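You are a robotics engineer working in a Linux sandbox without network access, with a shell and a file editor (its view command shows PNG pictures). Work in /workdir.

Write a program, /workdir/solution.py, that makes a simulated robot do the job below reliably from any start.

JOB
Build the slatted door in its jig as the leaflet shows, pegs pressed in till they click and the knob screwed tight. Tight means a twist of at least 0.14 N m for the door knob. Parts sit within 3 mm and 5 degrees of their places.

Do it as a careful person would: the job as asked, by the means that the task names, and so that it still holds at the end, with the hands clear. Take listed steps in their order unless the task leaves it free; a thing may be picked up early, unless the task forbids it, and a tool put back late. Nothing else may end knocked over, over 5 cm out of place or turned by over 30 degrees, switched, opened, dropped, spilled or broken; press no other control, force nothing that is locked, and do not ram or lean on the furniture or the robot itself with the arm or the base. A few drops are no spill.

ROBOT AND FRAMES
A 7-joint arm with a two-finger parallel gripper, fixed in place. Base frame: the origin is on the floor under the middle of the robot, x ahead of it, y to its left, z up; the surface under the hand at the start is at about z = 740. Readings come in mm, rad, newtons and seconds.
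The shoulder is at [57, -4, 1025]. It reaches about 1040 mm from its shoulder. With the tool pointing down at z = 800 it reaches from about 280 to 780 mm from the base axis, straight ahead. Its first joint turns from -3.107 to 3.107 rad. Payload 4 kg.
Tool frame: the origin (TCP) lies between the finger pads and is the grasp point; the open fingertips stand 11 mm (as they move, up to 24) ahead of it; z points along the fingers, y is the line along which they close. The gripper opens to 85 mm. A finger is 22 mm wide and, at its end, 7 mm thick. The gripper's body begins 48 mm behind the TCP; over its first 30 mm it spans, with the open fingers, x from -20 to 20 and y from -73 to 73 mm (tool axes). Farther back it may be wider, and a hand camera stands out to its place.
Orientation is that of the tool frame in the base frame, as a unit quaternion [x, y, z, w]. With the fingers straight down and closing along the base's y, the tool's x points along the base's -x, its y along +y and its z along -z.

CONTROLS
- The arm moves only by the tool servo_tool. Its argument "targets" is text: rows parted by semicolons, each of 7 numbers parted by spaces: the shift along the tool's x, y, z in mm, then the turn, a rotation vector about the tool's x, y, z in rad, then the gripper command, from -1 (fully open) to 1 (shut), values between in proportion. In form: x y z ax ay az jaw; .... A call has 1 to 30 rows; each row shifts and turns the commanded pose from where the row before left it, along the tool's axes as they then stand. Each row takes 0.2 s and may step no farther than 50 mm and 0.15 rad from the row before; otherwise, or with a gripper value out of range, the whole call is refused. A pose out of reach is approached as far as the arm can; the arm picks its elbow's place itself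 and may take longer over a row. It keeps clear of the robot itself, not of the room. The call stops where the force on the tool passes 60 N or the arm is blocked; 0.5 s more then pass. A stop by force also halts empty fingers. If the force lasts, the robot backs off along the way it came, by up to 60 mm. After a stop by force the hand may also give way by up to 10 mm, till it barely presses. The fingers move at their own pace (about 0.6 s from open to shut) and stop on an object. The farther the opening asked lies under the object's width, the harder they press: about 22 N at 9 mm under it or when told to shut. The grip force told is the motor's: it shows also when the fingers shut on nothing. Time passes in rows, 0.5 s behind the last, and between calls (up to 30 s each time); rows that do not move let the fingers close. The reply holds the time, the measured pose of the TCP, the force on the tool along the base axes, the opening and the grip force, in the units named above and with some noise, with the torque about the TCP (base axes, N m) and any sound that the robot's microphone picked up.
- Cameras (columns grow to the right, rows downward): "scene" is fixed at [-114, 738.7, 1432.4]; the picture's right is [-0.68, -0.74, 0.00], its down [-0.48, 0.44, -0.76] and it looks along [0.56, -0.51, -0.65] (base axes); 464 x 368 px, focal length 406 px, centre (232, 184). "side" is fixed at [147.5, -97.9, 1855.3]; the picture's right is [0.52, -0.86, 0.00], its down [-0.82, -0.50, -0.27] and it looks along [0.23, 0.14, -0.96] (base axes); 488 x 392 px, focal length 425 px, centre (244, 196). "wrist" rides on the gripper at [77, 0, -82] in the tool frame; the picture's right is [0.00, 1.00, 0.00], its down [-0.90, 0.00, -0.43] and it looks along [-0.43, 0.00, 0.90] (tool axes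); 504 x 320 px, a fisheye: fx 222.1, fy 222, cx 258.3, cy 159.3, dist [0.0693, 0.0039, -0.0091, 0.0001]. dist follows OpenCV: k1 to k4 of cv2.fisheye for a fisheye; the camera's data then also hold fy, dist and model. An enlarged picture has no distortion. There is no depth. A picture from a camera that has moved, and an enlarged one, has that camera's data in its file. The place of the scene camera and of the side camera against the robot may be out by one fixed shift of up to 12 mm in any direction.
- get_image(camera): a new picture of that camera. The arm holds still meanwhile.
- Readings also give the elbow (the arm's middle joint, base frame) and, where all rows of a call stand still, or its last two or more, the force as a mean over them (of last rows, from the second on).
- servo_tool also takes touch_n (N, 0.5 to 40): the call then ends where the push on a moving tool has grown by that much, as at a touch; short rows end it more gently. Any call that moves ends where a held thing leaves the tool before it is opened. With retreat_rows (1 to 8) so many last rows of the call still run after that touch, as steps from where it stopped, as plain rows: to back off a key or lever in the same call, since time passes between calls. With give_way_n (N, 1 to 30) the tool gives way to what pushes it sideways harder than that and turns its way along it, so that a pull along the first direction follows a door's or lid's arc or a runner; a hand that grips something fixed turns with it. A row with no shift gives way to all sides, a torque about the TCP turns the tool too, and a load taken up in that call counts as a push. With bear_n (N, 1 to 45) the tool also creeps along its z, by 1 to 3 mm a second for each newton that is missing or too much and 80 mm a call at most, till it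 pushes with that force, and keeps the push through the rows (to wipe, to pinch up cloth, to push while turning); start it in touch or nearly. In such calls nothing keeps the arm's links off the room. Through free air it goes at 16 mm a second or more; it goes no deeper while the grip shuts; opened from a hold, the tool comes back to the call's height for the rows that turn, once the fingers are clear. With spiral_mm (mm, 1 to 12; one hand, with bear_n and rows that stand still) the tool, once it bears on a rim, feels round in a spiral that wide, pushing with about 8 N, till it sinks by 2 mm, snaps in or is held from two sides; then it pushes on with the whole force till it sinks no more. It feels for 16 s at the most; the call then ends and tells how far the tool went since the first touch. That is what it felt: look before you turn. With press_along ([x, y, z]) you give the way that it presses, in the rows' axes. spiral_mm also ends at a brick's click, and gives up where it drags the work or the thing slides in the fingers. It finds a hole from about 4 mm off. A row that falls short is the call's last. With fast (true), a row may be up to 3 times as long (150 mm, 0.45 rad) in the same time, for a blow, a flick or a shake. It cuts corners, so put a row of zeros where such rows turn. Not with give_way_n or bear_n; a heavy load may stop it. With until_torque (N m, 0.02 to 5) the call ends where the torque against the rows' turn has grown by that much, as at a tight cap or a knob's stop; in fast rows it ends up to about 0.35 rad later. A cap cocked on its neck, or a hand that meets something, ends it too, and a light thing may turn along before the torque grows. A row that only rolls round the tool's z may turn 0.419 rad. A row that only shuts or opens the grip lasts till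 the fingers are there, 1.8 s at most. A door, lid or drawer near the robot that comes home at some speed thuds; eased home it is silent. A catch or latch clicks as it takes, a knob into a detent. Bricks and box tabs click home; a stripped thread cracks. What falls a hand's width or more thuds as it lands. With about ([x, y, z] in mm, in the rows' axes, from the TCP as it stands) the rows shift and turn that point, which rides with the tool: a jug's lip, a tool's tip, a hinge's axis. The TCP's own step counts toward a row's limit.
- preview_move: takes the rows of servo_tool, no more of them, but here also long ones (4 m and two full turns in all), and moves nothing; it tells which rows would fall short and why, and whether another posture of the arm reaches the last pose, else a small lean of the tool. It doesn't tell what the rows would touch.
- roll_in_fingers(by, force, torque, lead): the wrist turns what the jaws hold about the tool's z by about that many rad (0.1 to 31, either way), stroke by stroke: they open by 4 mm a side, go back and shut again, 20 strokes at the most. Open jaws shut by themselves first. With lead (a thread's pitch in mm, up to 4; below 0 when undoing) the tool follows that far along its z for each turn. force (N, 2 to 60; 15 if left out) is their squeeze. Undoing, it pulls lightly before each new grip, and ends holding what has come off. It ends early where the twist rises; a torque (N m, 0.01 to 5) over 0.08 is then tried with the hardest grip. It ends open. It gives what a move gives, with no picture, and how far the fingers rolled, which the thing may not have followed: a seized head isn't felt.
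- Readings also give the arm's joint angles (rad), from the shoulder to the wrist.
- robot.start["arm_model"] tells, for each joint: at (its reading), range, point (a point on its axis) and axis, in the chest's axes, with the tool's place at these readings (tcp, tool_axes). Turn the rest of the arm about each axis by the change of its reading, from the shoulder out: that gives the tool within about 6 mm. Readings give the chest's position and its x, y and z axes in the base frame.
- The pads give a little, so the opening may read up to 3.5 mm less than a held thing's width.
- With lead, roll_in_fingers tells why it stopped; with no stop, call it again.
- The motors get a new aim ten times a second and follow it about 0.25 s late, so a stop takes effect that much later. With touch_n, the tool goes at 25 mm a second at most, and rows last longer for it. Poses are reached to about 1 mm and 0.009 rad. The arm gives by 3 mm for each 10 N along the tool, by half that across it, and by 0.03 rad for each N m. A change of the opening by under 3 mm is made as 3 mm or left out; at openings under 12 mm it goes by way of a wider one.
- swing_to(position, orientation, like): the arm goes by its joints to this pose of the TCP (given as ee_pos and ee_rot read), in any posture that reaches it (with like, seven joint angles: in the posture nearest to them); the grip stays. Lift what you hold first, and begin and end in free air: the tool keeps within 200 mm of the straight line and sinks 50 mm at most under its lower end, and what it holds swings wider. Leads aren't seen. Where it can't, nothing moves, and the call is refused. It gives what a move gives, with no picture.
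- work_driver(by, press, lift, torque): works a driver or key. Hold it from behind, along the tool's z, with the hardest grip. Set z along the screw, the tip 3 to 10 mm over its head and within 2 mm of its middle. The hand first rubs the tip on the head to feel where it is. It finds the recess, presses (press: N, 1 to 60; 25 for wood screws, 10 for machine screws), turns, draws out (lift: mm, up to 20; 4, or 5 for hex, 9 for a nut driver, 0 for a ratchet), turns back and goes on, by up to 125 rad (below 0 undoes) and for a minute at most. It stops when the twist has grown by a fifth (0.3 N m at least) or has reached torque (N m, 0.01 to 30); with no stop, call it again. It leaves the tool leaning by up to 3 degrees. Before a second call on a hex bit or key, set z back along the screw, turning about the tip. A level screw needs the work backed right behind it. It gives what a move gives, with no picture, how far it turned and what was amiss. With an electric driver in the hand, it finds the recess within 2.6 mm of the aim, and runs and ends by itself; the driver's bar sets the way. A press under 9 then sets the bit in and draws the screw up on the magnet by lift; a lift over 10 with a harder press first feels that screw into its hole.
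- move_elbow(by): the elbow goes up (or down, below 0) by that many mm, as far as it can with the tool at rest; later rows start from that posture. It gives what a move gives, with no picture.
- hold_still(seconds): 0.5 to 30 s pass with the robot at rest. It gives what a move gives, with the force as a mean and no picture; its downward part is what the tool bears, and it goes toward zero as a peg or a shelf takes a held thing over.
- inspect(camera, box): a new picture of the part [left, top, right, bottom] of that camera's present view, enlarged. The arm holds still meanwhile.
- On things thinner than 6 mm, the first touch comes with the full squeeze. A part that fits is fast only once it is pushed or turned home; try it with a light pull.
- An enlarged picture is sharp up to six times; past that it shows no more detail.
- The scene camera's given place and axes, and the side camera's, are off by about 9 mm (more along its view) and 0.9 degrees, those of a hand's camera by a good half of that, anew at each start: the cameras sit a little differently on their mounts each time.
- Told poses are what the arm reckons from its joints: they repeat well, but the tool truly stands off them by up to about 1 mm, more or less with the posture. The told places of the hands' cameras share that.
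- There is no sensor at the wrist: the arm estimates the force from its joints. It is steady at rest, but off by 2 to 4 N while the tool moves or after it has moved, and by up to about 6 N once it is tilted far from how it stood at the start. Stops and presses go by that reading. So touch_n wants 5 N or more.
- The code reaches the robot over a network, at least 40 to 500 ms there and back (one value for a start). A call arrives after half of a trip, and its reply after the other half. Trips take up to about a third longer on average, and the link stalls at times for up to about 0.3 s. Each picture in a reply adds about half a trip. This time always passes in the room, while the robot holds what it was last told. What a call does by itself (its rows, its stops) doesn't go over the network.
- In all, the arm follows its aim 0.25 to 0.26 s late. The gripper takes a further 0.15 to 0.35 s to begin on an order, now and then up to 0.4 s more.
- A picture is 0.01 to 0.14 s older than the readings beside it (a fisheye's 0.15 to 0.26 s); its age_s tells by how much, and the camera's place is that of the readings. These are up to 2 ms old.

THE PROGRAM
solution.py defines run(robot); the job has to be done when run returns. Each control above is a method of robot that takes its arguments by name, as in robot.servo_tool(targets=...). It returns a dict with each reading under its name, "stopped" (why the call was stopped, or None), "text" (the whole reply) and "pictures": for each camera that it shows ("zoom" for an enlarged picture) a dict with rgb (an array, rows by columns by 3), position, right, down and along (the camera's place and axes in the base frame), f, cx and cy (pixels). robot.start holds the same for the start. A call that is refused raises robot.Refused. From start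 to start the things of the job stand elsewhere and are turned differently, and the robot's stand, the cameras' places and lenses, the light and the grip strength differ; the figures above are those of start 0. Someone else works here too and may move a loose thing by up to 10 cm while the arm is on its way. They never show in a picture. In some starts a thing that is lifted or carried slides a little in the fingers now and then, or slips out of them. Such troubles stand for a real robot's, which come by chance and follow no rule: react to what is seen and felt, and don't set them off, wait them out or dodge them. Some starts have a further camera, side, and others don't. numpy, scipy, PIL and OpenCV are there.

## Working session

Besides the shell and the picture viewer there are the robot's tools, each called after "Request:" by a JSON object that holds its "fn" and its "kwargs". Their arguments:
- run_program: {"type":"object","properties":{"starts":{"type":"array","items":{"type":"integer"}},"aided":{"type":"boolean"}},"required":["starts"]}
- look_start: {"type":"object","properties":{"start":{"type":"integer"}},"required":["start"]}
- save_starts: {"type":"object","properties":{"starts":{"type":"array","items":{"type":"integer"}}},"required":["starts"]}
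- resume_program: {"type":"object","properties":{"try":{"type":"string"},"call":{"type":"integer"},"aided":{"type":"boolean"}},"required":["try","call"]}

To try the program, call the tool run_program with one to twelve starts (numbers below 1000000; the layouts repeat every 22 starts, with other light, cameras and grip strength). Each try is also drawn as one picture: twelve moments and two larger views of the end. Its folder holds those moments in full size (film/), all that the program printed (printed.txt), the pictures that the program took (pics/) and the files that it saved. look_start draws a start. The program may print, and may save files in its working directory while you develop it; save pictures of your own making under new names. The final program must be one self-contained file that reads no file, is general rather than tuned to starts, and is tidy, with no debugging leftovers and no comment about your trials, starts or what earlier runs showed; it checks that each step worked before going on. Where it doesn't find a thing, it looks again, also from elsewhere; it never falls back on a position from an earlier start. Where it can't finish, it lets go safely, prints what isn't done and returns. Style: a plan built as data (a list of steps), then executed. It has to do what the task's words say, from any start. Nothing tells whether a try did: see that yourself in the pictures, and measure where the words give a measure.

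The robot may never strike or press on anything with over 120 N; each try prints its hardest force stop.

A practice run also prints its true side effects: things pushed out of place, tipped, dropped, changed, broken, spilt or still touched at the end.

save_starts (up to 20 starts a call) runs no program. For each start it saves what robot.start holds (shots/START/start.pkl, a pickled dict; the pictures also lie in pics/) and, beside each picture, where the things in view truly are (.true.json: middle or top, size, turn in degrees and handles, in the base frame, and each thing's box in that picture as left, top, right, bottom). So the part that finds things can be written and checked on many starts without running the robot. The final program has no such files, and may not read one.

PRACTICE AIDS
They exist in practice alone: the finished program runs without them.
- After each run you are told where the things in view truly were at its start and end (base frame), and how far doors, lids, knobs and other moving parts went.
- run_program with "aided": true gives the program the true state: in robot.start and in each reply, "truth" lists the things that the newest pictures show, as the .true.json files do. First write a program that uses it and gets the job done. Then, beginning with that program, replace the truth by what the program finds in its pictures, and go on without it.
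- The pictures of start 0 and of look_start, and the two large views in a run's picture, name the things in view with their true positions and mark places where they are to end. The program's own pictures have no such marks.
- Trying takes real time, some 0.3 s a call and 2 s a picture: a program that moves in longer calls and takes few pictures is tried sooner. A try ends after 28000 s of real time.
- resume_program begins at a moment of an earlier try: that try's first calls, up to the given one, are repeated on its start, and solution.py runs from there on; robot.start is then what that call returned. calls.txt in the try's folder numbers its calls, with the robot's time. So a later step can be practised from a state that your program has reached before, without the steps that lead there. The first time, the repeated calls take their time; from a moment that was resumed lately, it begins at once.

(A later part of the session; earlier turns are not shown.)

```bash
cd /workdir; cat dev/src/f_bench.py
```

```text
# ---------------------------------------------------------------- what is where

STOCK = [JIG, LEAFLET, BLOCK, KNOB_STILE, HINGE_STILE, NARROW_RAIL, WIDE_RAIL, STRIP, STRIP] + [SLAT] * 7
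SMALL_STOCK = [PEG] * 4 + [KNOB]
FIXED = (1e-3,) * 3 + (1e-5,) * 3
SEATED = (0.7, 0.7, 0.1, 0.0007, 0.0007, 0.004)
GRIPPED, SLID = (1.0, 0.4, 0.7, 0.004, 0.01, 0.004), (10, 0.4, 6, 0.004, 0.2, 0.004)
STRAYED = (20, 20, 0.7, 0.01, 0.01, 0.2)
SLIDES = [shift(x, 0, z) @ turn(y=pitch) for x, z, pitch in (
    (0, 0, 0), (0, 5, 0), (0, 12, 0), (0, 0, 0.15), (0, 0, -0.15), (7, 0, 0), (-7, 0, 0), (0, 0, 0.3), (0, 0, -0.3))]
SURVEY_BOX, NEAR_BOX = [110, 0, 406, 290], [98, 0, 418, 320]
BEARINGS = np.linspace(1.35, -1.35, 6)
FAR, NEAR = (500, 1100, -0.44), (420, 1020, 0.0)  # the reach, height and lean from which the table is looked over
HAUNTS = [carry(flat(*SHOULDER[:2], TABLE, bearing), (reach, 0, 0))
          for reach, count in ((370, 5), (630, 7)) for bearing in np.linspace(-1.1, 1.1, count)]


def lookout(bearing, reach, height, lean):
    return from_stance([reach, bearing, height, 0, lean, np.pi])


def bearing_of(point):
    return np.arctan2(*(point - SHOULDER)[1::-1])


def overlooking(point, spin):
    """The tool's pose, spun from its usual heading, in which the camera looks straight down on the point."""
    return flat(*point[:2], TABLE + 250, bearing_of(point) + np.pi + spin) @ DOWN @ turn(y=0.44) @ shift(-34, 0, 0)


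def viewpoints(point, mount, things):
    """Up to three poses of the tool, far apart, in which the camera looks at the point from above."""
    options, poses = [], []
    for tilt, side, spin in product((0.42, 0.21, 0.63), ANY_TURN, (0, -0.8, 0.8)):
        axes = turn(z=bearing_of(point) + side) @ turn(y=tilt) @ turn(z=spin - side - np.pi / 2) @ turn(x=np.pi)
        pose = frame(point) @ axes @ shift(0, 45, -290) @ inverse(mount)
        joints = posture(pose)
        if leeway(pose) > 0.1:
            options.append((min(leeway(pose), 0.4) + min(joints[1], 0.4) - 0.15 * abs(joints[6]) - abs(tilt - 0.42), pose))
    for _, pose in sorted(options, key=lambda option: -option[0]):
        wide = all(np.linalg.norm((pose @ mount - other @ mount)[:2, 3]) > 150 for other in poses)
        if wide and len(poses) < 3 and clearance([pose], WIDE_OPEN, things) > 20:
            poses.append(pose)
    return sorted(poses, key=lambda pose: posture(pose)[6])


def edge_on(load):
    """Whether the load is a slat held by its faces, of which the camera sees too little to tell how it has slid."""
    return load.shape is SLAT and abs(load.pose[1, 1]) > 0.9


class Bench:
    """The things on the table as the wrist camera has shown them."""

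    def __init__(self, robot, arm):
        self.robot, self.arm, self.things, self.load = robot, arm, [], None
        self.fisheye = robot.start["pictures"]["wrist"]
        self.told_mount = inverse(arm.pose) @ self.camera_pose(self.fisheye)
        self.lens = Lens(self.told_mount)
        self.drift, self.room = np.eye(4), None
        self.awaited = {}  # the seat that is being filled, under its part's shape
        self.phantoms = []  # poses in which a fallen part seemed to lie, but did not

    @staticmethod
    def camera_pose(picture):
        axes = np.array([picture[name] for name in ("right", "down", "along")]).T
        return frame(picture["position"], Rotation.from_matrix(axes).as_matrix())

    def all(self, shape, built=None):
        return [thing for thing in self.things if thing.shape is shape and built in (None, thing.built)]

    @property
    def jig(self):
        return self.all(JIG)[0]

    @property
    def standing(self):
        return [thing for thing in self.things if not thing.held]

    def picture(self, region=NEAR_BOX):
        picture = self.robot.inspect(camera="wrist", box=region)["pictures"]["zoom"]
        tool = frame(self.arm.pose[:3, 3], (self.camera_pose(picture) @ inverse(self.told_mount))[:3, :3])
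        opening = self.load.width if self.load else self.arm.opening
        return View(picture, tool, Body(hand_shape(round(opening, 1)), np.eye(4), FIXED, held=True), self.lens)

    def close_up(self, point, size):
        """A picture of so many mm round a point."""
        seen = carry(inverse(self.arm.pose @ self.lens.mount), point)
        angle = np.arctan2(np.hypot(*seen[:2]), seen[2])
        angle *= 1 + sum(k * angle ** (2 * n + 2) for n, k in enumerate(self.fisheye["dist"]))
        pixel = unit(seen[:2]) * angle * self.fisheye["f"] + (self.fisheye["cx"], self.fisheye["cy"])
        half = min(size / 2 / np.linalg.norm(seen) * self.fisheye["f"], 150)
        pixel = pixel.clip(half, np.array(self.fisheye["rgb"].shape[1::-1]) - half)
        return self.picture([int(v) for v in (*(pixel - half), *(pixel + half))])

    def travel(self, goal):
        arm = self.arm
        opening = self.load.width if self.load else max(arm.opening, WIDE_OPEN * (1 - arm.jaw) / 2)
        if arm.wound_up:
            log("unwind", arm.joints, posture(arm.pose))
            arm.follow(plan_way(arm.aim, lookout(bearing_of(arm.aim[:3, 3]), 450, 1120, 0), opening, self.standing, self.load))
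            arm.swing(lookout(bearing_of(arm.aim[:3, 3]), 450, 1120, 0))
        arm.journey(plan_way(arm.aim, goal, opening, self.standing, self.load))

    def overview(self, poses):
        """Pictures of the table from those poses of the tool."""
        views = []
        for pose in poses:
            self.travel(pose)
            views.append(self.picture(SURVEY_BOX))
        return views

    def lookouts(self, stand):
        """Poses that overlook the table from one end to the other, beginning on the side where the hand is."""
        return [lookout(bearing, *stand) for bearing in BEARINGS * (1 if self.arm.pose[1, 3] > 0 else -1)]

    def look_round(self, point):
        """Pictures of the place round a point, from several sides."""
        reach = np.clip(np.hypot(*(point - SHOULDER)[:2]), 290, 720)
        point = carry(flat(*SHOULDER[:2], TABLE + 25, bearing_of(point)), (reach, 0, 0))
        views = []
        for pose in viewpoints(point, self.lens.mount, self.standing):
            try:
                self.travel(pose)
            except Trouble:
                if self.arm.stopped:
                    raise
            if alike(self.arm.pose, pose, 80, 0.3):
                views.append(self.close_up(point, 340))
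        return views

    def calibrate(self, views, reaches):
        """Fits the camera's place on the tool, together with the fingers and the things."""
        for view in views:
            view.hand = views[0].hand
        fit(views, [*self.things, views[0].hand], reaches=reaches, calibrate=True)

    def find_fingers(self, views):
        """Finds the camera's place on the tool from the fingers alone, setting out from ever farther guesses."""
        rated = []
        for guess in sorted(box(*[np.linspace(-11, 11, 5)] * 2, np.linspace(-16, 16, 5)), key=np.linalg.norm):
            self.lens.mount, views[0].hand.pose = self.told_mount @ frame(guess), np.eye(4)
            self.calibrate(views, (12, 8, 4, 2, 1))
            rated.append((np.mean([view.agreement(view.hand, ())[0] for view in views]), self.lens.mount))
            if rated[-1][0] > 0.88:
                break
        share, self.lens.mount = max(rated, key=lambda pair: pair[0])
        log("fingers", len(rated), share, mo(inverse(self.told_mount) @ self.lens.mount))
        if share < 0.7:
            raise Trouble("the fingers are not to be made out")

    def survey(self):
        """Looks over the whole table, calibrates the camera and finds the things."""
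        arm, self.things = self.arm, []
        arm.line(shift(z=max(0.0, 1130 - arm.pose[2, 3])) @ arm.aim, 30)
        poses = self.lookouts(FAR)
        arm.swing(raised(poses[0], 30))
        views = self.overview(poses)
        self.find_fingers(views)
        self.things = find(views, STOCK, [], 2.5)
        self.calibrate(views, (6, 3, 1.5, 1))
        self.complete(views)
        if self.missing():
            views += self.overview(self.lookouts(NEAR))
            self.complete(views)
        if not self.all(JIG):
            raise Trouble("the jig is not to be seen")
        self.orient_jig(views)
        spins = (-np.pi / 2, np.pi / 2)[::1 if arm.pose[1, 3] < 0 else -1]
        views += self.overview([overlooking(self.jig.centre, spin) for spin in spins])
        self.calibrate(views, (3, 1.5, 1))
        self.complete(views)
        self.jig.pose = flat(*self.jig.pose[:2, 3], TABLE + JIG_FLOOR, heading(self.jig.pose))
        self.jig.built = True
        self.room = ConvexHull(np.vstack([carry(thing.pose, thing.shape.corners)[:, :2] for thing in self.things])).equations

    def missing(self, stock=STOCK + SMALL_STOCK):
        framed = FRAME_PLACES if self.all(FRAME) else ()
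        return [shape for shape in dict.fromkeys(stock) if shape not in framed
                for _ in range(stock.count(shape) - len(self.all(shape)))]

    def complete(self, views, least=0.6):
        """Adds the things that are still missing, where the views show them at rest."""
        for stock in (STOCK, SMALL_STOCK):
            self.things += find(views, self.missing(stock), self.things, least=least)
        slats = self.all(SLAT, built=False)
        if len(slats) == 7 and not self.all(RACK):
            middle = np.mean([slat.centre for slat in slats], axis=0)
            self.things.append(Body(RACK, flat(*middle[:2], TABLE, heading(slats[0].pose) + np.pi / 2)))

    def gather(self, views):
        """Adds the parts that are still missing, however they lie, from views far apart."""
        for shape in dict.fromkeys(self.missing()) if len(views) > 1 else ():
            while shape in HANDLING and shape in self.missing():
                pose = self.whereabouts(views, shape)
                if pose is None:
                    break
                self.things.append(Body(shape, pose, STRAYED))
                self.things[-1].fallen = True

    def whereabouts(self, views, shape):
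        """The pose of one more part of this shape, in its seat or anywhere else in the views; or None."""
        if shape in self.awaited:
            score, pose = in_seat(views, shape, self.awaited[shape], self.things)
            log("seated", NAMES[shape], "%.2f" % score, mo(inverse(self.awaited[shape]) @ pose))
            if score > 0.7 and not any(alike(pose, thing.pose, 12, np.inf) for thing in self.all(shape)):
                return pose
        rated = [(score - 0.15 * sum(alike(body.pose, pose, 12, np.inf) for pose in self.phantoms), body)
                 for score, body in find_fallen(views, shape, self.things)]
        log("fallen", NAMES[shape], [v.n for v in views], *["%.2f %s up %s" % (r, b.centre, b.pose[2, :3]) for r, b in sorted(rated, key=lambda p: -p[0])[:2]])
        score, body = max(rated, key=lambda pair: pair[0], default=(0.0, None))
        if score < (0.68 if shape in HEADS else 0.75):
            return None
        if shape is KNOB and body.pose[2, 2] > 0.994:
            body.pose = frame(body.centre - shape.middle)
        height = carry(body.pose, shape.corners)[:, 2].min() - TABLE
        return raised(body.pose, -height if abs(height) < 2.5 else 0)

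    def search(self, shape, point):
        """Looks for a missing part round the point, then over the whole table, and then from near everywhere."""
        self.arm.set_jaw(WIDE_OPEN)
        wanted = len(self.all(shape)) + 1
        for place in (point, None, *sorted(HAUNTS, key=lambda haunt: np.linalg.norm(haunt - point))):
            views = self.overview(self.lookouts(FAR)) if place is None else self.look_round(place)
            if place is not None:
                self.gather(views)
            before = len(self.things)
            for body in [thing for thing in self.things if not thing.built and thing.shape is not RACK]:
                self.confirm(views, body)
            shifted = len(self.things) < before
            self.complete(views, 0.85)
            if place is not None and shifted:
                self.gather(views)
            log("search", [v.n for v in views], "missing", [NAMES[s] for s in self.missing()])
            if len(self.all(shape)) >= wanted:
                return

    def lose(self, body):
        """Forgets where a part is, and searches for it."""
        point = carry(body.at(self.arm.pose), body.shape.middle)
        self.things.remove(body)
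        self.load = None
        self.search(body.shape, point)

    def confirm(self, views, body):
        """Follows a loose thing that has shifted a little, and forgets one that the views contradict."""
        trial, others = body.double(), [thing for thing in self.things if thing is not body]
        if sum(view.agreement(trial, others)[1] > 0.6 * fully_seen(body.shape) for view in views) > 1:
            fit(views, [trial], others, (4, 2, 1))
            shares, counts = np.array([view.agreement(trial, others, 1.0) for view in views]).T
            log("confirm", NAMES[body.shape], shares, counts, mo(inverse(body.pose) @ trial.pose))
            if shares @ counts > 0.55 * counts.sum():
                body.pose = trial.pose
            else:
                self.things.remove(body)

    def orient_jig(self, views):
        """Turns the jig's frame so that the red fence is on its knob side."""
        def redness(y):
            points = carry(self.jig.pose, [(x, y, FENCE) for x in np.linspace(-135, 135, 28)])
            values = []
            for view in views:
                pixels = view.pixels(points)
                columns, rows = pixels[view.inside(pixels)].astype(int).T
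                values += list(view.toned(WALNUT)[rows, columns])
            return np.percentile(values or [0], 75)

        if redness(120) > redness(-120):
            self.jig.pose = self.jig.pose @ turn(z=np.pi)

    def join_frame(self):
        """From now on the stiles and rails are taken as one rigid thing."""
        self.things = [thing for thing in self.things if thing.shape not in FRAME_PLACES]
        self.things.append(Body(FRAME, None))
        self.things[-1].settle(self.jig.pose)

    def spot(self, body):
        """Looks at a loose part from near; tells whether it lies about where it was."""
        view = self.close_up(body.centre, 2 * body.shape.radius + 70)
        trial = body.double()
        others = [thing for thing in self.things if thing is not body]
        fit([view], [trial], others, (5, 2.5, 1.2, 0.7))
        share, count = view.agreement(trial, others)
        log("spot", NAMES[body.shape], view.n, "%.2f/%d" % (share, count), mo(inverse(body.pose) @ trial.pose))
        if share < 0.6:
            found = [] if body.fallen else find([view], [body.shape], others, least=0.8)
            if not found:
                self.phantoms += [body.pose] * body.fallen
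                return False
            trial = found[0]
        body.pose, self.drift = trial.pose, view.told @ inverse(view.tool)
        return True

    def gauge_door(self, view):
        """Fits the door's frame to the view, and notes how the arm's reckoning differs from the bench's here."""
        parts = [part for shape in (FRAME, *FRAME_PLACES) for part in self.all(shape, built=True)]
        before = [p.pose for p in parts]
        fit([view], parts, self.things, (4, 2, 1, 0.6))
        self.drift = view.told @ inverse(view.tool)
        log("door", view.n, "drift", mo(inverse(view.tool) @ view.told), *["%s %.2f/%d %s" % (NAMES[p.shape][:4], *view.agreement(p, self.things), (inverse(b) @ p.pose)[:3, 3]) for p, b in zip(parts, before) if view.agreement(p, self.things)[1]])

    def gauge_load(self, view):
        """Finds how the held part sits between the pads; that it has slid or swivelled has to show clearly."""
        body = self.load
        others = [thing for thing in self.things if thing is not body]
        pads = shift(z=tip_length(body.width) - 6)

        def tried(slid, play, reaches):
            trial = Body(body.shape, pads @ slid @ inverse(pads) @ body.pose, play, held=True)
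            trial.tone = ANY_TONE if body.shape in HEADS else body.tone
            fit([view], [trial], others, reaches)
            return view.agreement(trial, others, 0.5)[0], trial.pose

        share, pose = tried(np.eye(4), GRIPPED, (2, 1.2, 0.8))
        shares, best = [share], max(share + 0.08, 0.6 if body.shape in HEADS else 0.8)
        for slid in () if edge_on(body) else SLIDES:
            share, other = tried(slid, SLID, (5, 2.5, 1.2, 0.8)) if best < 0.9 else (0.0, None)
            shares.append(share)
            if share > best:
                best, pose = share, other
        log("held", view.n, np.array([x for x in shares if x]), mo(inverse(pads) @ pose @ inverse(body.pose) @ pads))
        body.pose = pose
```

```bash
cd /workdir; cat dev/src/h_job.py
```

```text
# ---------------------------------------------------------------- the job

NUDGES = [(0, 0), (0, 0), (1, 0.7), (-1, -0.7), (1, -0.7), (-1, 0.7)]
ATTEMPTS = 8
TOLERANCE = 3.0
KNOB_TORQUE, THREAD_PITCH = 0.2, 1.0


class Builder:
    """Carries out the steps of the plan."""

    def __init__(self, robot):
        self.robot, self.arm = robot, Arm(robot)
        self.bench = Bench(robot, self.arm)
        self.vacated, self.nudges = [], None
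        self.choice = self.origin = None  # how the load was taken, and where it lay

    def seat(self, step):
        return self.bench.all(step.base, built=True)[0].pose @ step.place

    # -- taking a part

    def fetch(self, step):
        """Takes a part for the step; one that lies awkwardly is first pushed clear, or turned round on a free spot."""
        bench, seat = self.bench, self.seat(step)
        for _ in range(ATTEMPTS):
            if not bench.all(step.shape, built=False):
                bench.search(step.shape, self.arm.pose[:3, 3])
            loose = sorted(bench.all(step.shape, built=False), key=lambda body: np.hypot(*body.centre[:2]))
            if not any(self.take_one([body for body in loose if body.fallen == fallen], seat) for fallen in (True, False)):
                raise Trouble("no such part can be reached" if loose else "no such part is to be seen")
            if bench.load:
                return

    def take_one(self, bodies, seat):
        """Takes one of the bodies for the seat or else brings one into a better position; tells whether it could."""
        bench = self.bench
        for target, body in product((seat, None), bodies):
            choice = choose(body, target, bench.standing)
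            if choice:
                self.grasp(body, target, choice)
                self.arm.line(frame(LOOK_HEIGHT * self.choice.away) @ self.arm.aim, 12)
                if target is None:
                    self.restage(seat)
                return True
        for body in bodies:
            ends = shove_for(body, bench.standing, bench.room)
            if ends:
                self.shove(body, *ends)
                return True
        return False

    def grasp(self, body, seat, choice):
        """Looks at the part from above its grip, goes down and closes the fingers on it."""
        bench, arm = self.bench, self.arm
        arm.set_jaw(max(60, choice.width + 20))
        for _ in range(3):
            hover = frame(LOOK_HEIGHT * choice.away) @ choice.tool
            bench.travel(hover)
            if not bench.spot(body):
                raise Trouble("the part was not where it had been", body)
            choice = choose(body, seat, bench.standing, choice.tool)
            if choice is None:
                raise Trouble("the part has shifted out of reach")
            if alike(frame(LOOK_HEIGHT * choice.away) @ choice.tool, hover, 20, 0.2):
                break
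        log("choice %.1f" % choice.merit, np.array([choice.width, choice.spare, choice.short]), "stance", stance(choice.tool), "q", posture(choice.tool))
        tool = bench.drift @ choice.tool
        above = frame((HANDLING[body.shape].bites[0] + 12) * choice.away) @ tool
        arm.set_jaw(choice.width + 2 * choice.spare)
        arm.move(straight(arm.aim, above, 14) + [above] * 2)
        if not arm.feel(tool, 5, 10) and apart(arm.pose, tool)[0] > 2.5:
            raise Trouble("the fingers met something", body)
        arm.grip(0)
        log("gripped", arm.opening, "err", mo(inverse(tool) @ arm.pose), arm.force)
        if not (holds(arm.opening, choice.width) if seat is not None else arm.opening > 3):
            raise Trouble("the fingers did not close on the part", body)
        if body.shape in FRAME_PLACES and not body.fallen:
            self.vacated += list(carry(body.pose, [(x, 0, 0) for x in (-70, 0, 70)]))
        bench.load, self.choice, self.origin = body, choice._replace(tool=tool), body.pose
        body.pose = inverse(choice.tool) @ body.pose @ choice.twin
        body.held, body.width = True, choice.width if holds(arm.opening, choice.width) else arm.opening

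    def put_back(self):
        """Sets the held part down where it was taken from."""
        body, choice = self.bench.load, self.choice
        self.bench.travel(frame(LOOK_HEIGHT * choice.away) @ choice.tool)
        self.arm.feel(choice.tool, 3, 20)
        self.let_go(choice.away, choice.spare)
        body.pose = self.origin

    def shove(self, body, first, last):
        """Pushes a part along with the shut fingers, and looks where it has gone."""
        bench, arm = self.bench, self.arm
        log("shove", first[:3, 3], last[:3, 3])
        arm.set_jaw(0)
        bench.travel(raised(first, LOOK_HEIGHT))
        arm.line(raised(first, 25), 12)
        if arm.feel(first, 5, 8) or apart(arm.pose, first)[0] < 2.5:
            arm.feel(frame((last - first)[:3, 3]) @ arm.aim, 5, 10)
            body.pose = frame(np.r_[(arm.pose - first)[:2, 3], 0]) @ body.pose
        arm.line(frame(3 * unit((first - last)[:3, 3]) + 10 * UP) @ arm.aim, 8)
        arm.line(raised(arm.aim, LOOK_HEIGHT), 12)
        bench.lose(body)

    def restage(self, seat):
        """Lays the held part on a spot that the frame's parts have left, as near as may be to lying ready for the seat."""
        bench, body = self.bench, self.bench.load
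        options = []
        for lean, roll in product(LEANS, (0,) if body.shape in HEADS else (0, -0.87, 0.87)):
            tilted = turn(y=lean) @ turn(x=roll) @ DOWN
            lying = tilted @ body.pose
            tilted = frame(np.r_[-carry(lying, body.shape.middle)[:2], -carry(lying, body.shape.corners)[:, 2].min()]) @ tilted
            options.append((awry(body.shape, lying) + 0.1 * abs(lean) + 0.1 * abs(roll), tilted))
        for _, tilted in sorted(options, key=lambda option: option[0])[:6]:
            tool = self.free_spot(tilted, seat)
            if tool is not None:
                break
        else:
            raise Trouble("there is no spot to lay the part on")
        bench.travel(raised(tool, 30))
        self.arm.feel(raised(tool, -1.5), 3, 6)
        self.let_go(-tool[:3, 2] if body.shape not in HEADS else UP, 4)
        bench.lose(body)

    def free_spot(self, tilted, seat):
        """The tool's pose, tilted so, that puts the load where it has most room and can be taken again; or None."""
        bench, body = self.bench, self.bench.load
        options = []
        for point, yaw in product(self.vacated, np.arange(8) * np.pi / 4):
            tool = flat(*point[:2], TABLE, yaw) @ tilted
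            trial = Body(body.shape, tool @ body.pose)
            if min(leeway(tool), leeway(raised(tool, LOOK_HEIGHT))) > 0.1 and not any(overlap(trial, b) for b in bench.standing):
                if clearance([raised(tool, 5)], body.width + 8, bench.standing) > 1:
                    room = clearance([raised(tool, 60)], body.width + 14, bench.standing, body, enough=70)
                    options.append((abs(stance(tool)[0] - 450) - 10 * room, trial, tool))
        options.sort(key=lambda option: option[0])
        rated = [(0.0, tool) for _, _, tool in options[:1]]
        for _, trial, tool in options[:24] if options and awry(body.shape, options[0][1].pose) < 0.2 else ():
            choice = choose(trial, seat, bench.standing)
            log("stage", trial.centre, choice and choice.merit)
            rated.append((choice.merit if choice else 0.0, tool))
            if rated[-1][0] > 8.5:
                break
        return max(rated, key=lambda pair: pair[0], default=(0.0, None))[1]

    # -- putting it in

    def let_go(self, way_out, release):
        """Opens the fingers and draws them back; the part is taken to stay where it is."""
        bench, arm, body = self.bench, self.arm, self.bench.load
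        arm.grip(max(arm.opening, body.width + 2 * release))
        body.pose, body.held, bench.load = inverse(bench.drift) @ arm.pose @ body.pose, False, None
        arm.line(frame(45 * way_out) @ arm.aim, 12)

    def load_view(self):
        body = self.bench.load
        return self.bench.close_up(carry(self.arm.pose, body.centre), 90) if body.shape in HEADS else self.bench.picture()

    def insert(self, step):
        """Leads the held part into its seat, as far as the fingers can go with it; if it won't go, it is set down."""
        body = self.bench.load
        for _ in range(0 if self.choice.how is None else 1 if edge_on(body) else 4):
            if self.lead_in(step, next(self.nudges)):
                return
        self.choice = self.choice._replace(how=None)
        if body.shape is SLAT and not body.fallen:
            self.put_back()
        else:
            self.restage(self.seat(step))
        raise Trouble("the part did not go in as it was held")

    def lead_in(self, step, nudge):
        """One try at the way in; tells whether the seat has the part, and else draws it out again."""
        bench, arm, body, how = self.bench, self.arm, self.bench.load, self.choice.how
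        bench.travel(self.seat(step) @ lead(body.shape, *how.way[0]) @ inverse(body.pose))
        view = self.load_view()
        bench.gauge_load(view)
        bench.gauge_door(bench.picture() if body.shape in HEADS else view)
        seat, hold = bench.drift @ self.seat(step), inverse(body.pose)
        way = [seat @ shift(*nudge) @ lead(body.shape, *point) @ hold for point in how.way[1:]]
        way.append(seat @ way_end(body.shape, how, self.choice.short - how.overrun) @ hold)
        arm.line(way[0], 8)
        arm.follow([pose for a, b in zip(way, way[1:]) for pose in straight(a, b, 1.8)], touch_n=how.guard)
        log("down", arm.force, mo(inverse(seat) @ arm.pose @ body.pose), arm.stopped and arm.stopped[:60])
        if body.shape is KNOB and (inverse(seat) @ arm.pose @ body.pose)[2, 3] > how.caught - 1:
            arm.follow([arm.aim] * 3, bear_n=8, spiral_mm=3)
            log("spiral", arm.force, mo(inverse(seat) @ arm.pose @ body.pose))
        if not holds(arm.opening, body.width):
            raise Trouble("the part slipped out of the fingers")
        bench.gauge_load(self.load_view())
        corners, lying = body.shape.corners, inverse(seat) @ arm.pose @ body.pose
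        proud = (carry(lying, corners) - corners)[:, 2].max()
        log("proud %.1f" % proud, "short", self.choice.short)
        if proud < (self.choice.short + 2.4 if edge_on(body) else how.caught):
            return True
        arm.line(frame((how.way[0][0] - lying[2, 3]) * seat[:3, 2]) @ arm.aim, 8)
        return False

    def lying_in(self, step, within):
        """A loose part that lies on the step's seat already, or None."""
        for body in self.bench.all(step.shape, built=False):
            error, pose = misplacement(body, self.seat(step))
            if error < within and not body.held:
                body.pose = pose
                return body
        return None

    def bring_in(self, step, within):
        """Gets a part into the step's seat and lets it go, unless one lies there."""
        body = self.lying_in(step, within)
        if body:
            self.arm.set_jaw(WIDE_OPEN)
            self.bench.travel(overlooking(body.centre, 0))
            return body
        if not self.bench.load:
            self.fetch(step)
        body = self.bench.load
        self.insert(step)
        way_out = self.seat(step)[:3, 2]
        if self.choice.how is BY_THE_EDGES:
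            way_out = 0.15 * way_out - self.arm.aim[:3, 2]
        self.let_go(way_out, self.choice.how.release)
        return body

    def misfit(self, step, body):
        """Looks at a part that was let go; returns how far it lies off its seat."""
        bench, seat = self.bench, self.seat(step)
        if body.shape is SLAT:
            bench.travel(flat(*seat[:3, 3] + 85 * UP, heading(self.arm.aim @ DOWN)) @ DOWN)
        self.arm.grip(WIDE_OPEN)
        view = bench.picture()
        bench.gauge_door(view)
        score, pose = in_seat([view], body.shape, seat, [thing for thing in bench.things if thing is not body])
        log("check", view.n, "%.2f" % score, mo(inverse(seat) @ pose))
        if score < 0.62:
            return np.inf
        body.pose = pose
        return misplacement(body, seat)[0]

    def press(self, step, offset, depth, force):
        """Aims the shut fingertips so deep past a point of the seat; returns how far short of the point they stop."""
        bench, arm = self.bench, self.arm
        point, others = carry(self.seat(step), offset), [thing for thing in bench.standing if thing.shape is not step.shape]
        out = self.seat(step)[:3, 2]
        tools = [frame(point + tip_length(0) * UP, (turn(z=yaw) @ DOWN)[:3, :3]) for yaw in ANY_TURN]
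        tool = max(tools, key=lambda tool: min(leeway(tool), 0.5) - 0.2 * apart(tool, arm.aim)[1]
                   + clearance([frame(by * out) @ tool for by in (3, 15, 40)], 0, others, enough=10) / 10)
        arm.set_jaw(0)
        bench.travel(frame(35 * out) @ tool)
        bench.gauge_door(bench.picture())
        tool = bench.drift @ frame(carry(self.seat(step), offset) - point) @ tool
        arm.feel(frame(-depth * out) @ tool, 2.0, force)
        short = (arm.pose - tool)[:3, 3] @ out
        log("press", arm.force, (arm.pose - tool)[:3, 3], arm.stopped and arm.stopped[:40])
        arm.line(raised(arm.aim, 35), 12)
        return short

    def tighten(self, seat):
        """Turns the held knob, squaring the hand up between spells, until a further try no longer turns it."""
        arm, knob = self.arm, self.arm.pose @ self.bench.load.pose
        lowest = arm.pose[2, 3] - (knob - self.bench.drift @ seat)[2, 3]
        height = arm.pose[2, 3]
        for _ in range(7):
            reply = self.robot.roll_in_fingers(by=31, lead=THREAD_PITCH, torque=KNOB_TORQUE)
            arm.read(reply)
            arm.aim, rolled, met = arm.pose, reply["fingers rolled"], "torque asked for" in (arm.stopped or "")
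            log("roll", mo(inverse(self.bench.drift @ seat) @ arm.pose @ self.bench.load.pose), arm.stopped, arm.joints)
            if met and rolled < 1.5:
                return True
            height = max(lowest, height - THREAD_PITCH * rolled / (2 * np.pi))
            arm.set_jaw(max(arm.opening, HEADS[KNOB][1] + 12))
            arm.line(flat(*knob[:2, 3], height, heading(arm.pose @ DOWN)) @ DOWN, 4)
        return False

    def verified(self, step, body, misfit, within):
        """The part that lies in the step's seat; if the first look did not show it there, it is searched for."""
        log("misfit %.1f" % misfit)
        if misfit > within:
            self.bench.lose(body)
            body = self.lying_in(step, within)
            if not body:
                raise Trouble("the part is not in its place")
        return body

    # -- the kinds of step

    def look(self, step):
        self.bench.survey()

    def lay(self, step):
        """Lays a stile or rail in the jig."""
        body = self.bring_in(step, TOLERANCE)
        body = self.verified(step, body, self.misfit(step, body), TOLERANCE)
        body.settle(body.pose)

    def drive(self, step):
        """Sets a peg in its hole and presses it till it clicks."""
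        within = HANDLING[PEG].caught + 2
        body = self.bring_in(step, within)
        body = self.verified(step, body, self.misfit(step, body), within)
        self.arm.heard = ""
        for depth in (16, 23):
            short = self.press(step, (0, 0, PEG.high[2]), depth, 40)
            if "snap" in self.arm.heard:
                break
        if not -4 < short < (2.5 if "snap" in self.arm.heard else 1.0):
            raise Trouble("the peg did not click home", body)
        body.settle(self.seat(step))

    def join(self, step):
        self.bench.join_frame()

    def slot(self, step):
        """Puts a slat in its grooves, and pushes it down them if it sticks."""
        body = self.bring_in(step, TOLERANCE)
        misfit = self.misfit(step, body)
        if TOLERANCE < misfit < HANDLING[SLAT].caught - 4:
            self.press(step, (0, 0, SLAT.high[2] + 2), 5, 8)
            misfit = self.misfit(step, body)
        body = self.verified(step, body, misfit, TOLERANCE)
        body.settle(body.pose)

    def pin(self, step):
        """Lays a strip over its pins and presses it down on both."""
        within = HANDLING[STRIP].caught + 1
        body = self.bring_in(step, within)
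        body = self.verified(step, body, self.misfit(step, body), within)
        shorts = [self.press(step, (x, 0, STRIP.high[2]), 9, 25) for x in (-PIN_X, PIN_X)]
        if not -3.5 < min(shorts) <= max(shorts) < 1.0:
            raise Trouble("the strip is not down on the stile", body)
        body.settle(self.seat(step))

    def screw(self, step):
        """Sets the knob on its stud, turns it until it is tight and feels that it is down on the stile."""
        bench, seat = self.bench, self.seat(step)
        body = self.lying_in(step, HANDLING[KNOB].caught)
        if body:
            choice = choose(body, seat, bench.standing)
            if not choice:
                raise Trouble("the knob cannot be gripped on its stud", body)
            self.grasp(body, seat, choice)
        else:
            if not bench.load:
                self.fetch(step)
            body = bench.load
            self.insert(step)
        tight = self.tighten(seat)
        self.let_go(UP, 7)
        if not tight or not -3 < self.press(step, (0, 0, KNOB.high[2]), 3, 6) < 2:
            raise Trouble("the knob did not come tight", body)
        body.settle(seat)

    # -- carrying on after trouble

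    def recover(self, doubted):
        """Brings the hand back into free air, and searches for a part that is in doubt or no longer held."""
        bench, arm = self.bench, self.arm
        arm.follow([arm.aim] * 2)
        lost = bench.load if bench.load and not holds(arm.opening, bench.load.width) else None
        if lost or not bench.load:
            arm.grip(min(max(arm.opening, lost.width if lost else 0) + 8, WIDE_OPEN))
        if lost:
            lost.pose, lost.held, bench.load = arm.pose @ lost.pose, False, None
        height = TABLE + 120 - arm.pose[2, 3]
        if height > 1:
            back = frame(-min(height, 20) * arm.aim[:3, 2]) @ arm.aim
            arm.follow(straight(arm.aim, back, 10) + straight(back, raised(back, height), 10))
        arm.lift_elbow()
        if lost or doubted:
            bench.lose(lost or doubted)

    def carry_out(self, step):
        """Tries a step until it has worked; tells whether it has."""
        doubted, self.nudges = None, cycle(NUDGES)
        self.bench.awaited = {step.shape: self.seat(step)} if step.shape else {}
        for attempt in range(ATTEMPTS):
            try:
                if attempt:
                    self.recover(doubted)
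                step.action(self, step)
                return True
            except (Trouble, self.robot.Refused) as trouble:
                print(f"{step.name}: {trouble}")
                doubted = getattr(trouble, "doubted", None)
        return False

    def withdraw(self):
        """Puts down what the hand holds, and takes the hand away from the work."""
        bench, arm = self.bench, self.arm
        try:
            if bench.load and holds(arm.opening, bench.load.width):
                self.put_back()
            arm.set_jaw(WIDE_OPEN)
            bench.travel(lookout(0, *NEAR))
        except (Trouble, self.robot.Refused) as trouble:
            print(f"taking the hand away: {trouble}")


def holds(opening, width):
    return -3.8 < opening - width < 1.5


def slat_place(k):
    return shift(MIDDLE_X + k * SLAT_PITCH, 0, SLAT_Z) @ turn(y=np.pi / 2 - SLANT) @ turn(z=-np.pi / 2)


# Each part goes to a place in the frame of its base; the place's z is the way by which it comes in.
Step = namedtuple("Step", "name action shape base place", defaults=(None, None, None))
PLAN = [
    Step("find the jig and the parts", Builder.look),
    Step("lay the knob stile", Builder.lay, KNOB_STILE, JIG, FRAME_PLACES[KNOB_STILE]),
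    Step("lay the hinge stile", Builder.lay, HINGE_STILE, JIG, FRAME_PLACES[HINGE_STILE]),
    Step("lay the narrow rail", Builder.lay, NARROW_RAIL, JIG, FRAME_PLACES[NARROW_RAIL]),
    Step("lay the wide rail", Builder.lay, WIDE_RAIL, JIG, FRAME_PLACES[WIDE_RAIL]),
    *[Step(f"press in peg {n}", Builder.drive, PEG, rail, shift(x, 0, THICKNESS + 4))
      for n, (rail, x) in enumerate(product((NARROW_RAIL, WIDE_RAIL), (-STILE_Y, STILE_Y)), 1)],
    Step("take the frame as one piece", Builder.join),
    *[Step(f"put in slat {k + 4}", Builder.slot, SLAT, FRAME, slat_place(k)) for k in range(-3, 4)],
    Step("pin on the hinge side's cover strip", Builder.pin, STRIP, FRAME, shift(MIDDLE_X, STILE_Y - PIN_Y, THICKNESS)),
    Step("pin on the knob side's cover strip", Builder.pin, STRIP, FRAME, shift(MIDDLE_X, PIN_Y - STILE_Y, THICKNESS)),
    Step("screw on the knob", Builder.screw, KNOB, FRAME, shift(MIDDLE_X, STUD_Y - STILE_Y, THICKNESS)),
]


def run(robot):
    cv2.setNumThreads(1)
    builder = Builder(robot)
    left = list(PLAN)
    while left and builder.carry_out(left[0]):
        left.pop(0)
    builder.withdraw()
    print("Not done: " + "; ".join(step.name for step in left) if left else "The door is built.")
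```

```bash
cd /workdir; cat dev/debug_tail.py dev/t_run.py dev/t_trouble.py dev/t_spiral.py dev/build.sh dev/core.py; ls runs | tail -30
```

```text
# ======== development only ========
import pickle as _pk, time as _tm, sys as _sys, re as _re
np.set_printoptions(precision=2, suppress=True, linewidth=220)
_T0=_tm.time()
NAMES={v:k for k,v in list(globals().items()) if isinstance(v,Shape)}
def pp(T): return '%.2f %.2f %.2f t %.1f %.1f y %.2f'%(*T[:3,3],T[2,0]*1e3,T[2,1]*1e3,np.degrees(heading(T)))
def mo(T): m=to_motion(T);return '[%.1f %.1f %.1f | %.0f %.0f %.0f]'%(*m[:3],*m[3:]*1e3)
_NP=[0]
def _things(bench): return [(NAMES[t.shape],t.pose,t.held,t.built,t.tone,t.play) for t in bench.things]
_pic=Bench.picture
def _picture(self,region=NEAR_BOX):
    v=_pic(self,region);v.n=_NP[0];_NP[0]+=1
    _pk.dump(dict(rgb=v.rgb.astype(np.uint8),f=v.focal,c=v.centre,tool=v.told,mount=self.lens.mount,opening=self.load.width if self.load else self.arm.opening,
        things=_things(self)),open('view%03d.pkl'%v.n,'wb'))
    return v
Bench.picture=_picture
_rd=Arm.read
_LOG=open('log.txt','w')
def log(*a): print('  ',*a,file=_LOG,flush=True)
_print=print
def print(*a,**k):
    if 'file' not in k: _print(*a,file=_LOG,flush=True)
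    _print(*a,**k)
def _read(self,reply):
    _rd(self,reply);self.t=reply.get('t')
    rest=[l for l in self.text.split('\n') if not _re.match('(t|ee_pos|ee_rot|ft_force|moment|grip_width|gripper_force|joint angles|elbow|chest position|chest axes):|joints allow|mean force',l)]
    if rest: log('[%s]'%self.t,reply['ee_pos'],self.opening,' | '.join(rest).replace('the force on the tool changed by as much as was asked; the commanded pose now lies on the row\'s line, as far along as the tool got','TOUCH')[:600])
Arm.read=_read
class _Count:
    def __init__(s,r): s._r=r;s.start=r.start;s.Refused=r.Refused;s.n=0
    def __getattr__(s,k):
        f=getattr(s._r,k)
        def g(**kw):
            s.n+=1;return f(**kw)
        return g
def _save(b,name):
    _pk.dump(dict(mount=b.bench.lens.mount,told=b.bench.told_mount,fish={k:v for k,v in b.bench.fisheye.items()},jaw=b.arm.jaw,aim=b.arm.aim,things=_things(b.bench),vacated=b.vacated,room=b.bench.room),open(name,'wb'))
def _restore(robot,path):
    d=_pk.load(open(path,'rb'));b=Builder.__new__(Builder);b.robot=robot;b.arm=Arm(robot);b.arm.jaw=d['jaw'];b.arm.aim=d['aim'];b.vacated=d['vacated']
    n=Bench.__new__(Bench);n.robot=robot;n.arm=b.arm;n.load=None;n.fisheye=d['fish'];n.told_mount=d['told'];n.lens=Lens(d['mount']);n.drift=np.eye(4);n.room=d['room'];b.choice=b.origin=None;b.nudges=cycle(NUDGES);n.things=[];n.awaited={};n.phantoms=[]
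    for nm,pose,held,built,tone,play in d['things']:
        t=Body(globals()[nm],pose,play,held);t.built=built;t.tone=ANY_TONE if tone==ANY_TONE else tone;n.things.append(t)
    b.bench=n;return b
_TN={'KNOB_STILE':'knob stile','HINGE_STILE':'hinge stile','NARROW_RAIL':'narrow','WIDE_RAIL':'wide','SLAT':'slat','STRIP':'strip','PEG':'peg','KNOB':'door knob'}
def _truth(robot,bench,body,tag):
    tr=getattr(robot,'truth',None)
    if not tr or NAMES[body.shape] not in _TN: return
    pose=bench.arm.pose@body.pose if body.held else body.pose
    c=carry(pose,body.shape.middle)
    cand=[t for t in tr if _TN[NAMES[body.shape]] in t['name'] and 'centre' in t]
    if not cand: return log('TRUTH',tag,'unseen',[t['name'] for t in tr][:0]);
    t=min(cand,key=lambda t:np.linalg.norm(c-t['centre']))
    d=np.array(t['centre'])-c
    log('TRUTH',tag,NAMES[body.shape],'d',(d@bench.arm.pose[:3,:3] if body.held else d).round(1),'yaw',t.get('yaw'),'%.0f'%np.degrees(heading(pose)),'tilt',t.get('tilt'),'%.0f'%np.degrees(np.arccos(pose[2,2].clip(-1,1))))
def _getattr(s,k):
    if k=='truth': return s.__dict__.get('_t')
    f=getattr(s._r,k)
    def g(**kw):
        s.n+=1;r=f(**kw)
        if k=='inspect': s._t=r.get('truth')
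        return r
    return g
_Count.__getattr__=_getattr
_gl=Bench.gauge_load
def _gauge_load(self,view):
    _truth(self.robot,self,self.load,'before');p=self.load.pose;_gl(self,view)
    if not alike(p,self.load.pose,1.5,.02): _truth(self.robot,self,self.load,'after')
Bench.gauge_load=_gauge_load
_mf=Builder.misfit
def _misfit(self,step,body):
    r=_mf(self,step,body);_truth(self.robot,self.bench,body,'placed');return r
Builder.misfit=_misfit
_co=Builder.carry_out
def _carry_out(self,step):
    i=PLAN.index(step) if False else [s.name for s in PLAN].index(step.name)
    if i: _save(self,'state%02d.pkl'%i)
    log('STEP',i,step.name,'call',self.robot.n,'t',self.arm.t,'real %.0f'%(_tm.time()-_T0))
    return _co(self,step)
Builder.carry_out=_carry_out
_run=run
def run(robot):
    _run(_Count(robot));log('END real %.0f'%(_tm.time()-_T0))
# deliberate faults, to practise the recovery
class _Late(BaseException): pass
_S=dict(rng=None,armed=None,drops=0,jam=None)
_P={'KNOB_STILE':.3,'HINGE_STILE':.3,'NARROW_RAIL':.3,'WIDE_RAIL':.3,'PEG':.08,'SLAT':.1,'STRIP':.25,'KNOB':.45}
_grasp=Builder.grasp
def _grasp2(self,body,seat,choice):
    _grasp(self,body,seat,choice)
    _S['armed']=_S['rng'].random() if _S['rng'].random()<_P[NAMES[body.shape]] and _S['drops']<4 else None
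Builder.grasp=_grasp2
_travel=Bench.travel
def _travel2(self,goal):
    arm=self.arm
    if _tm.time()-_T0>_LIMIT: raise _Late()
    if self.load and _S['armed'] is not None:
        f,_S['armed']=_S['armed'],None;_S['drops']+=1
        if self.load.shape is KNOB: f*=.85
        path=plan_way(arm.aim,goal,self.load.width,self.standing,self.load);k=max(1,int(f*len(path))-1)
        if k>1: arm.follow(path[:k-1])
        arm.set_jaw(min(85,self.load.width+25));arm.follow((path+[path[-1]]*3)[k-1:k+2])
        arm.follow([arm.aim]*2);arm.grip(0);arm.stopped='left the tool'
        print('DROPPED',NAMES[self.load.shape],'%.2f'%f,arm.pose[:3,3].round())
        raise Trouble('test drop')
    _travel(self,goal)
Bench.travel=_travel2
_lead=Builder.lead_in
def _lead2(self,step,nudge):
    if step.name==_S['jam']: _S['jam']=None;nudge=(3.5,0);print('JAM')
    return _lead(self,step,nudge)
Builder.lead_in=_lead2
_LIMIT=4500
_run=run
def run(robot):
    _S['rng']=np.random.default_rng(int(robot.start['pictures']['scene']['rgb'][::7,::7].astype(int).sum()))
    _S['jam']='put in slat %d'%_S['rng'].integers(1,20)
    try: _run(_Count(robot))
    except _Late: print('LATE')
    log('END real %.0f'%(_tm.time()-_T0))
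def run(robot):
    cv2.setNumThreads(1)
    robot=_Count(robot)
    b=_restore(robot,'/workdir/runs/020_start7/state19.pkl');step=PLAN[19];arm=b.arm;bench=b.bench
    b.nudges=cycle([(2.2,0.5)])
    b.screw(step)
    print('END',robot.n)
#!/bin/sh
# build.sh [extra files appended]
cd /workdir && cat dev/src/[a-z]_*.py "$@" > solution.py && python3 -m py_compile solution.py && wc -l solution.py
import glob,pickle,json,sys,time
for _f in sorted(glob.glob('/workdir/dev/src/[a-z]_*.py')): exec(compile(open(_f).read(),_f,'exec'))
sys.path.insert(0,'/workdir/dev')
from mont import mont
np.set_printoptions(precision=2,suppress=True,linewidth=200)
CR=Rotation.from_matrix(np.array([[0,1,0],[-.903,0,-.4297],[-.4297,0,.903]]).T).as_matrix()
MOUNT0=frame((77,0,-82),CR)
def oldviews(run,lens):
    o=[]
    for p in pickle.load(open(f'/workdir/runs/{run}/pics.pkl','rb')):
        if 'dist' in p: continue
        R=Rotation.from_matrix(np.array([p['right'],p['down'],p['along']]).T).as_matrix()@CR.T
        o.append(View(p,frame(p['T'][:3,3],R),Body(hand_shape(p['grip']),np.eye(4),(1e-3,)*3+(1e-5,)*3,True),lens))
    return o
def draw(view,bodies,others=(),s=2,reach=None):
    im=cv2.resize(view.rgb[:,:,::-1].astype(np.uint8),None,fx=s,fy=s,interpolation=cv2.INTER_CUBIC)
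    for b in bodies:
        sm=view.visible(b,[*bodies,*others])
        if not len(sm.points): continue
        px=(view.pixels(carry(b.at(view.tool),sm.points))+.5)*s-.5
        off,cl=view.match(b,sm,reach or 1.2);sc=view.edges(b.at(view.tool),sm)[3]
        for p,o,c,k in zip(px,off,cl,sc):
            col=(255,255,0) if c>.25 and abs(o)<max(.4,.8/k) else (0,255,255) if c>.25 else (255,0,255)
            cv2.circle(im,tuple(int(x) for x in np.round(p*16)),12,col,-1,cv2.LINE_AA,4)
    return im
def show(ims,n,name='m'): cv2.imwrite(f'/workdir/v/{name}.png',mont(ims,n))
def pp(T): m=to_motion(T);return '%.2f %.2f %.2f | tilt %.1f %.1f mrad yaw %.2f'%(*m[:3],T[2,0]*1e3,T[2,1]*1e3,np.degrees(heading(T)))
NAMES={v:k for k,v in list(globals().items()) if isinstance(v,Shape)}
SH={v:k for k,v in NAMES.items()}
def loadview(run,n,lens=None):
    d=pickle.load(open(f'/workdir/runs/{run}/view{n:03d}.pkl','rb'))
    v=View(dict(rgb=d['rgb'],f=d['f'],cx=d['c'][0]+.5,cy=d['c'][1]+.5),d['tool'],Body(hand_shape(round(d['opening'],1)),np.eye(4),FIXED,True),lens or Lens(d['mount']))
    v.things=[];v.n=n
    for nm,pose,held,built,tone,play in d['things']:
        b=Body(SH[nm],pose,play,held);b.built=built;b.tone=ANY_TONE if tone in (None,ANY_TONE) else tone;v.things.append(b)
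    return v
def mo(T): return to_motion(T)*[1,1,1,1e3,1e3,1e3]
cv2.setNumThreads(1)

def log(*a): print('  ',*a)
LOOSE=Body(PEG,None).play
020_start0
020_start2
020_start3
020_start4
020_start7
020_start8
021_start7
022_start7
023_start1
023_start10
023_start11
023_start12
023_start13
023_start14
023_start15
023_start16
023_start17
023_start5
023_start6
023_start9
024_start18
024_start22
024_start24
024_start25
024_start26
024_start29
024_start30
024_start36
024_start38
024_start41
```

```bash
cd /workdir; ls runs/024_start18 | head -50; grep -n "STEP\|DROPPED\|JAM\|: the\|: no" runs/024_start18/log.txt | tail -40; tail -30 runs/024_start18/log.txt | cut -c1-250
```

```text
calls.txt
film
film.png
log.txt
pics
printed.txt
solution.py
view000.pkl
view001.pkl
view002.pkl
view003.pkl
view004.pkl
view005.pkl
view006.pkl
view007.pkl
view008.pkl
view009.pkl
view010.pkl
view011.pkl
view012.pkl
view013.pkl
view014.pkl
view015.pkl
view016.pkl
view017.pkl
view018.pkl
view019.pkl
view020.pkl
view021.pkl
view022.pkl
view023.pkl
view024.pkl
view025.pkl
view026.pkl
view027.pkl
view028.pkl
view029.pkl
view030.pkl
view031.pkl
view032.pkl
view033.pkl
view034.pkl
view035.pkl
view036.pkl
view037.pkl
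view038.pkl
view039.pkl
view040.pkl
view041.pkl
view042.pkl
298:DROPPED STRIP 0.17 [ 368. -354.  836.]
324:pin on the knob side's cover strip: no such part can be reached
325:pin on the knob side's cover strip: no such part can be reached
326:pin on the knob side's cover strip: no such part can be reached
327:pin on the knob side's cover strip: no such part can be reached
328:pin on the knob side's cover strip: no such part can be reached
329:pin on the knob side's cover strip: no such part can be reached
330:pin on the knob side's cover strip: no such part can be reached
331:pin on the knob side's cover strip: no such part can be reached
   confirm STRIP [0.98 0.99 1.  ] [144. 146.  83.] [-0.0 -0.0 0.3 | -0 0 0]
   search [85, 86, 87] missing []
   spot STRIP 88 1.00/142 [0.3 -0.2 -0.1 | -0 -2 -2]
   choice 11.4 [24.  7.  0.] stance [452.46  -1.01 766.07   0.01   0.     2.84] q [-1.01  0.73  0.    1.83 -0.01  0.58 -0.28]
   gripped 24.1 err [-0.4 0.2 0.4 | -3 -2 0] [-1.2  0.1  0.1]
   TRUTH before STRIP d [ 0.9  0.3 -0.3] yaw 90.0 -90 tilt 180 0
   held 89 [0.83] [0.4 0.2 0.0 | 0 0 -0]
   door 89 drift [0.0 -0.1 -0.4 | -0 -0 0] FRAM 0.82/188 [0.02 0.07 0.01]
   down [-4.  -1.   2.7] [0.3 0.4 -1.0 | -0 4 -3] None
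   TRUTH before STRIP d [ 0.1 -0.5 -0.4] yaw 90.0 -90 tilt 180 0
   held 90 [0.93] [-0.1 -0.0 -0.4 | -0 -1 -1]
   proud -0.1 short 0
   door 91 drift [0.1 -0.1 -0.5 | -0 0 0] FRAM 0.86/269 [0.12 0.08 0.01]
   check 91 0.97 [-0.1 0.6 -0.6 | 10 3 -3]
   TRUTH placed STRIP d [ 0.3 -0.5  0.3] yaw 90.0 -90 tilt 180 1
   misfit 1.0
   door 92 drift [0.0 -0.1 -0.4 | 0 0 0] FRAM 0.87/211 [0.04 0.19 0.01]
   press [-7.1  1.8 18.6] [-0.16 -0.23 -1.21] None
   door 93 drift [-0.1 0.3 -0.3 | -0 0 -0] FRAM 0.91/259 [-0.17 -0.38  0.01]
   press [-7.5  1.2 16.7] [-0.07 -0.51 -1.16] None
pin on the knob side's cover strip: no such part can be reached
pin on the knob side's cover strip: no such part can be reached
pin on the knob side's cover strip: no such part can be reached
pin on the knob side's cover strip: no such part can be reached
pin on the knob side's cover strip: no such part can be reached
pin on the knob side's cover strip: no such part can be reached
pin on the knob side's cover strip: no such part can be reached
pin on the knob side's cover strip: no such part can be reached
Not done: pin on the knob side's cover strip; screw on the knob
   END real 1114
```

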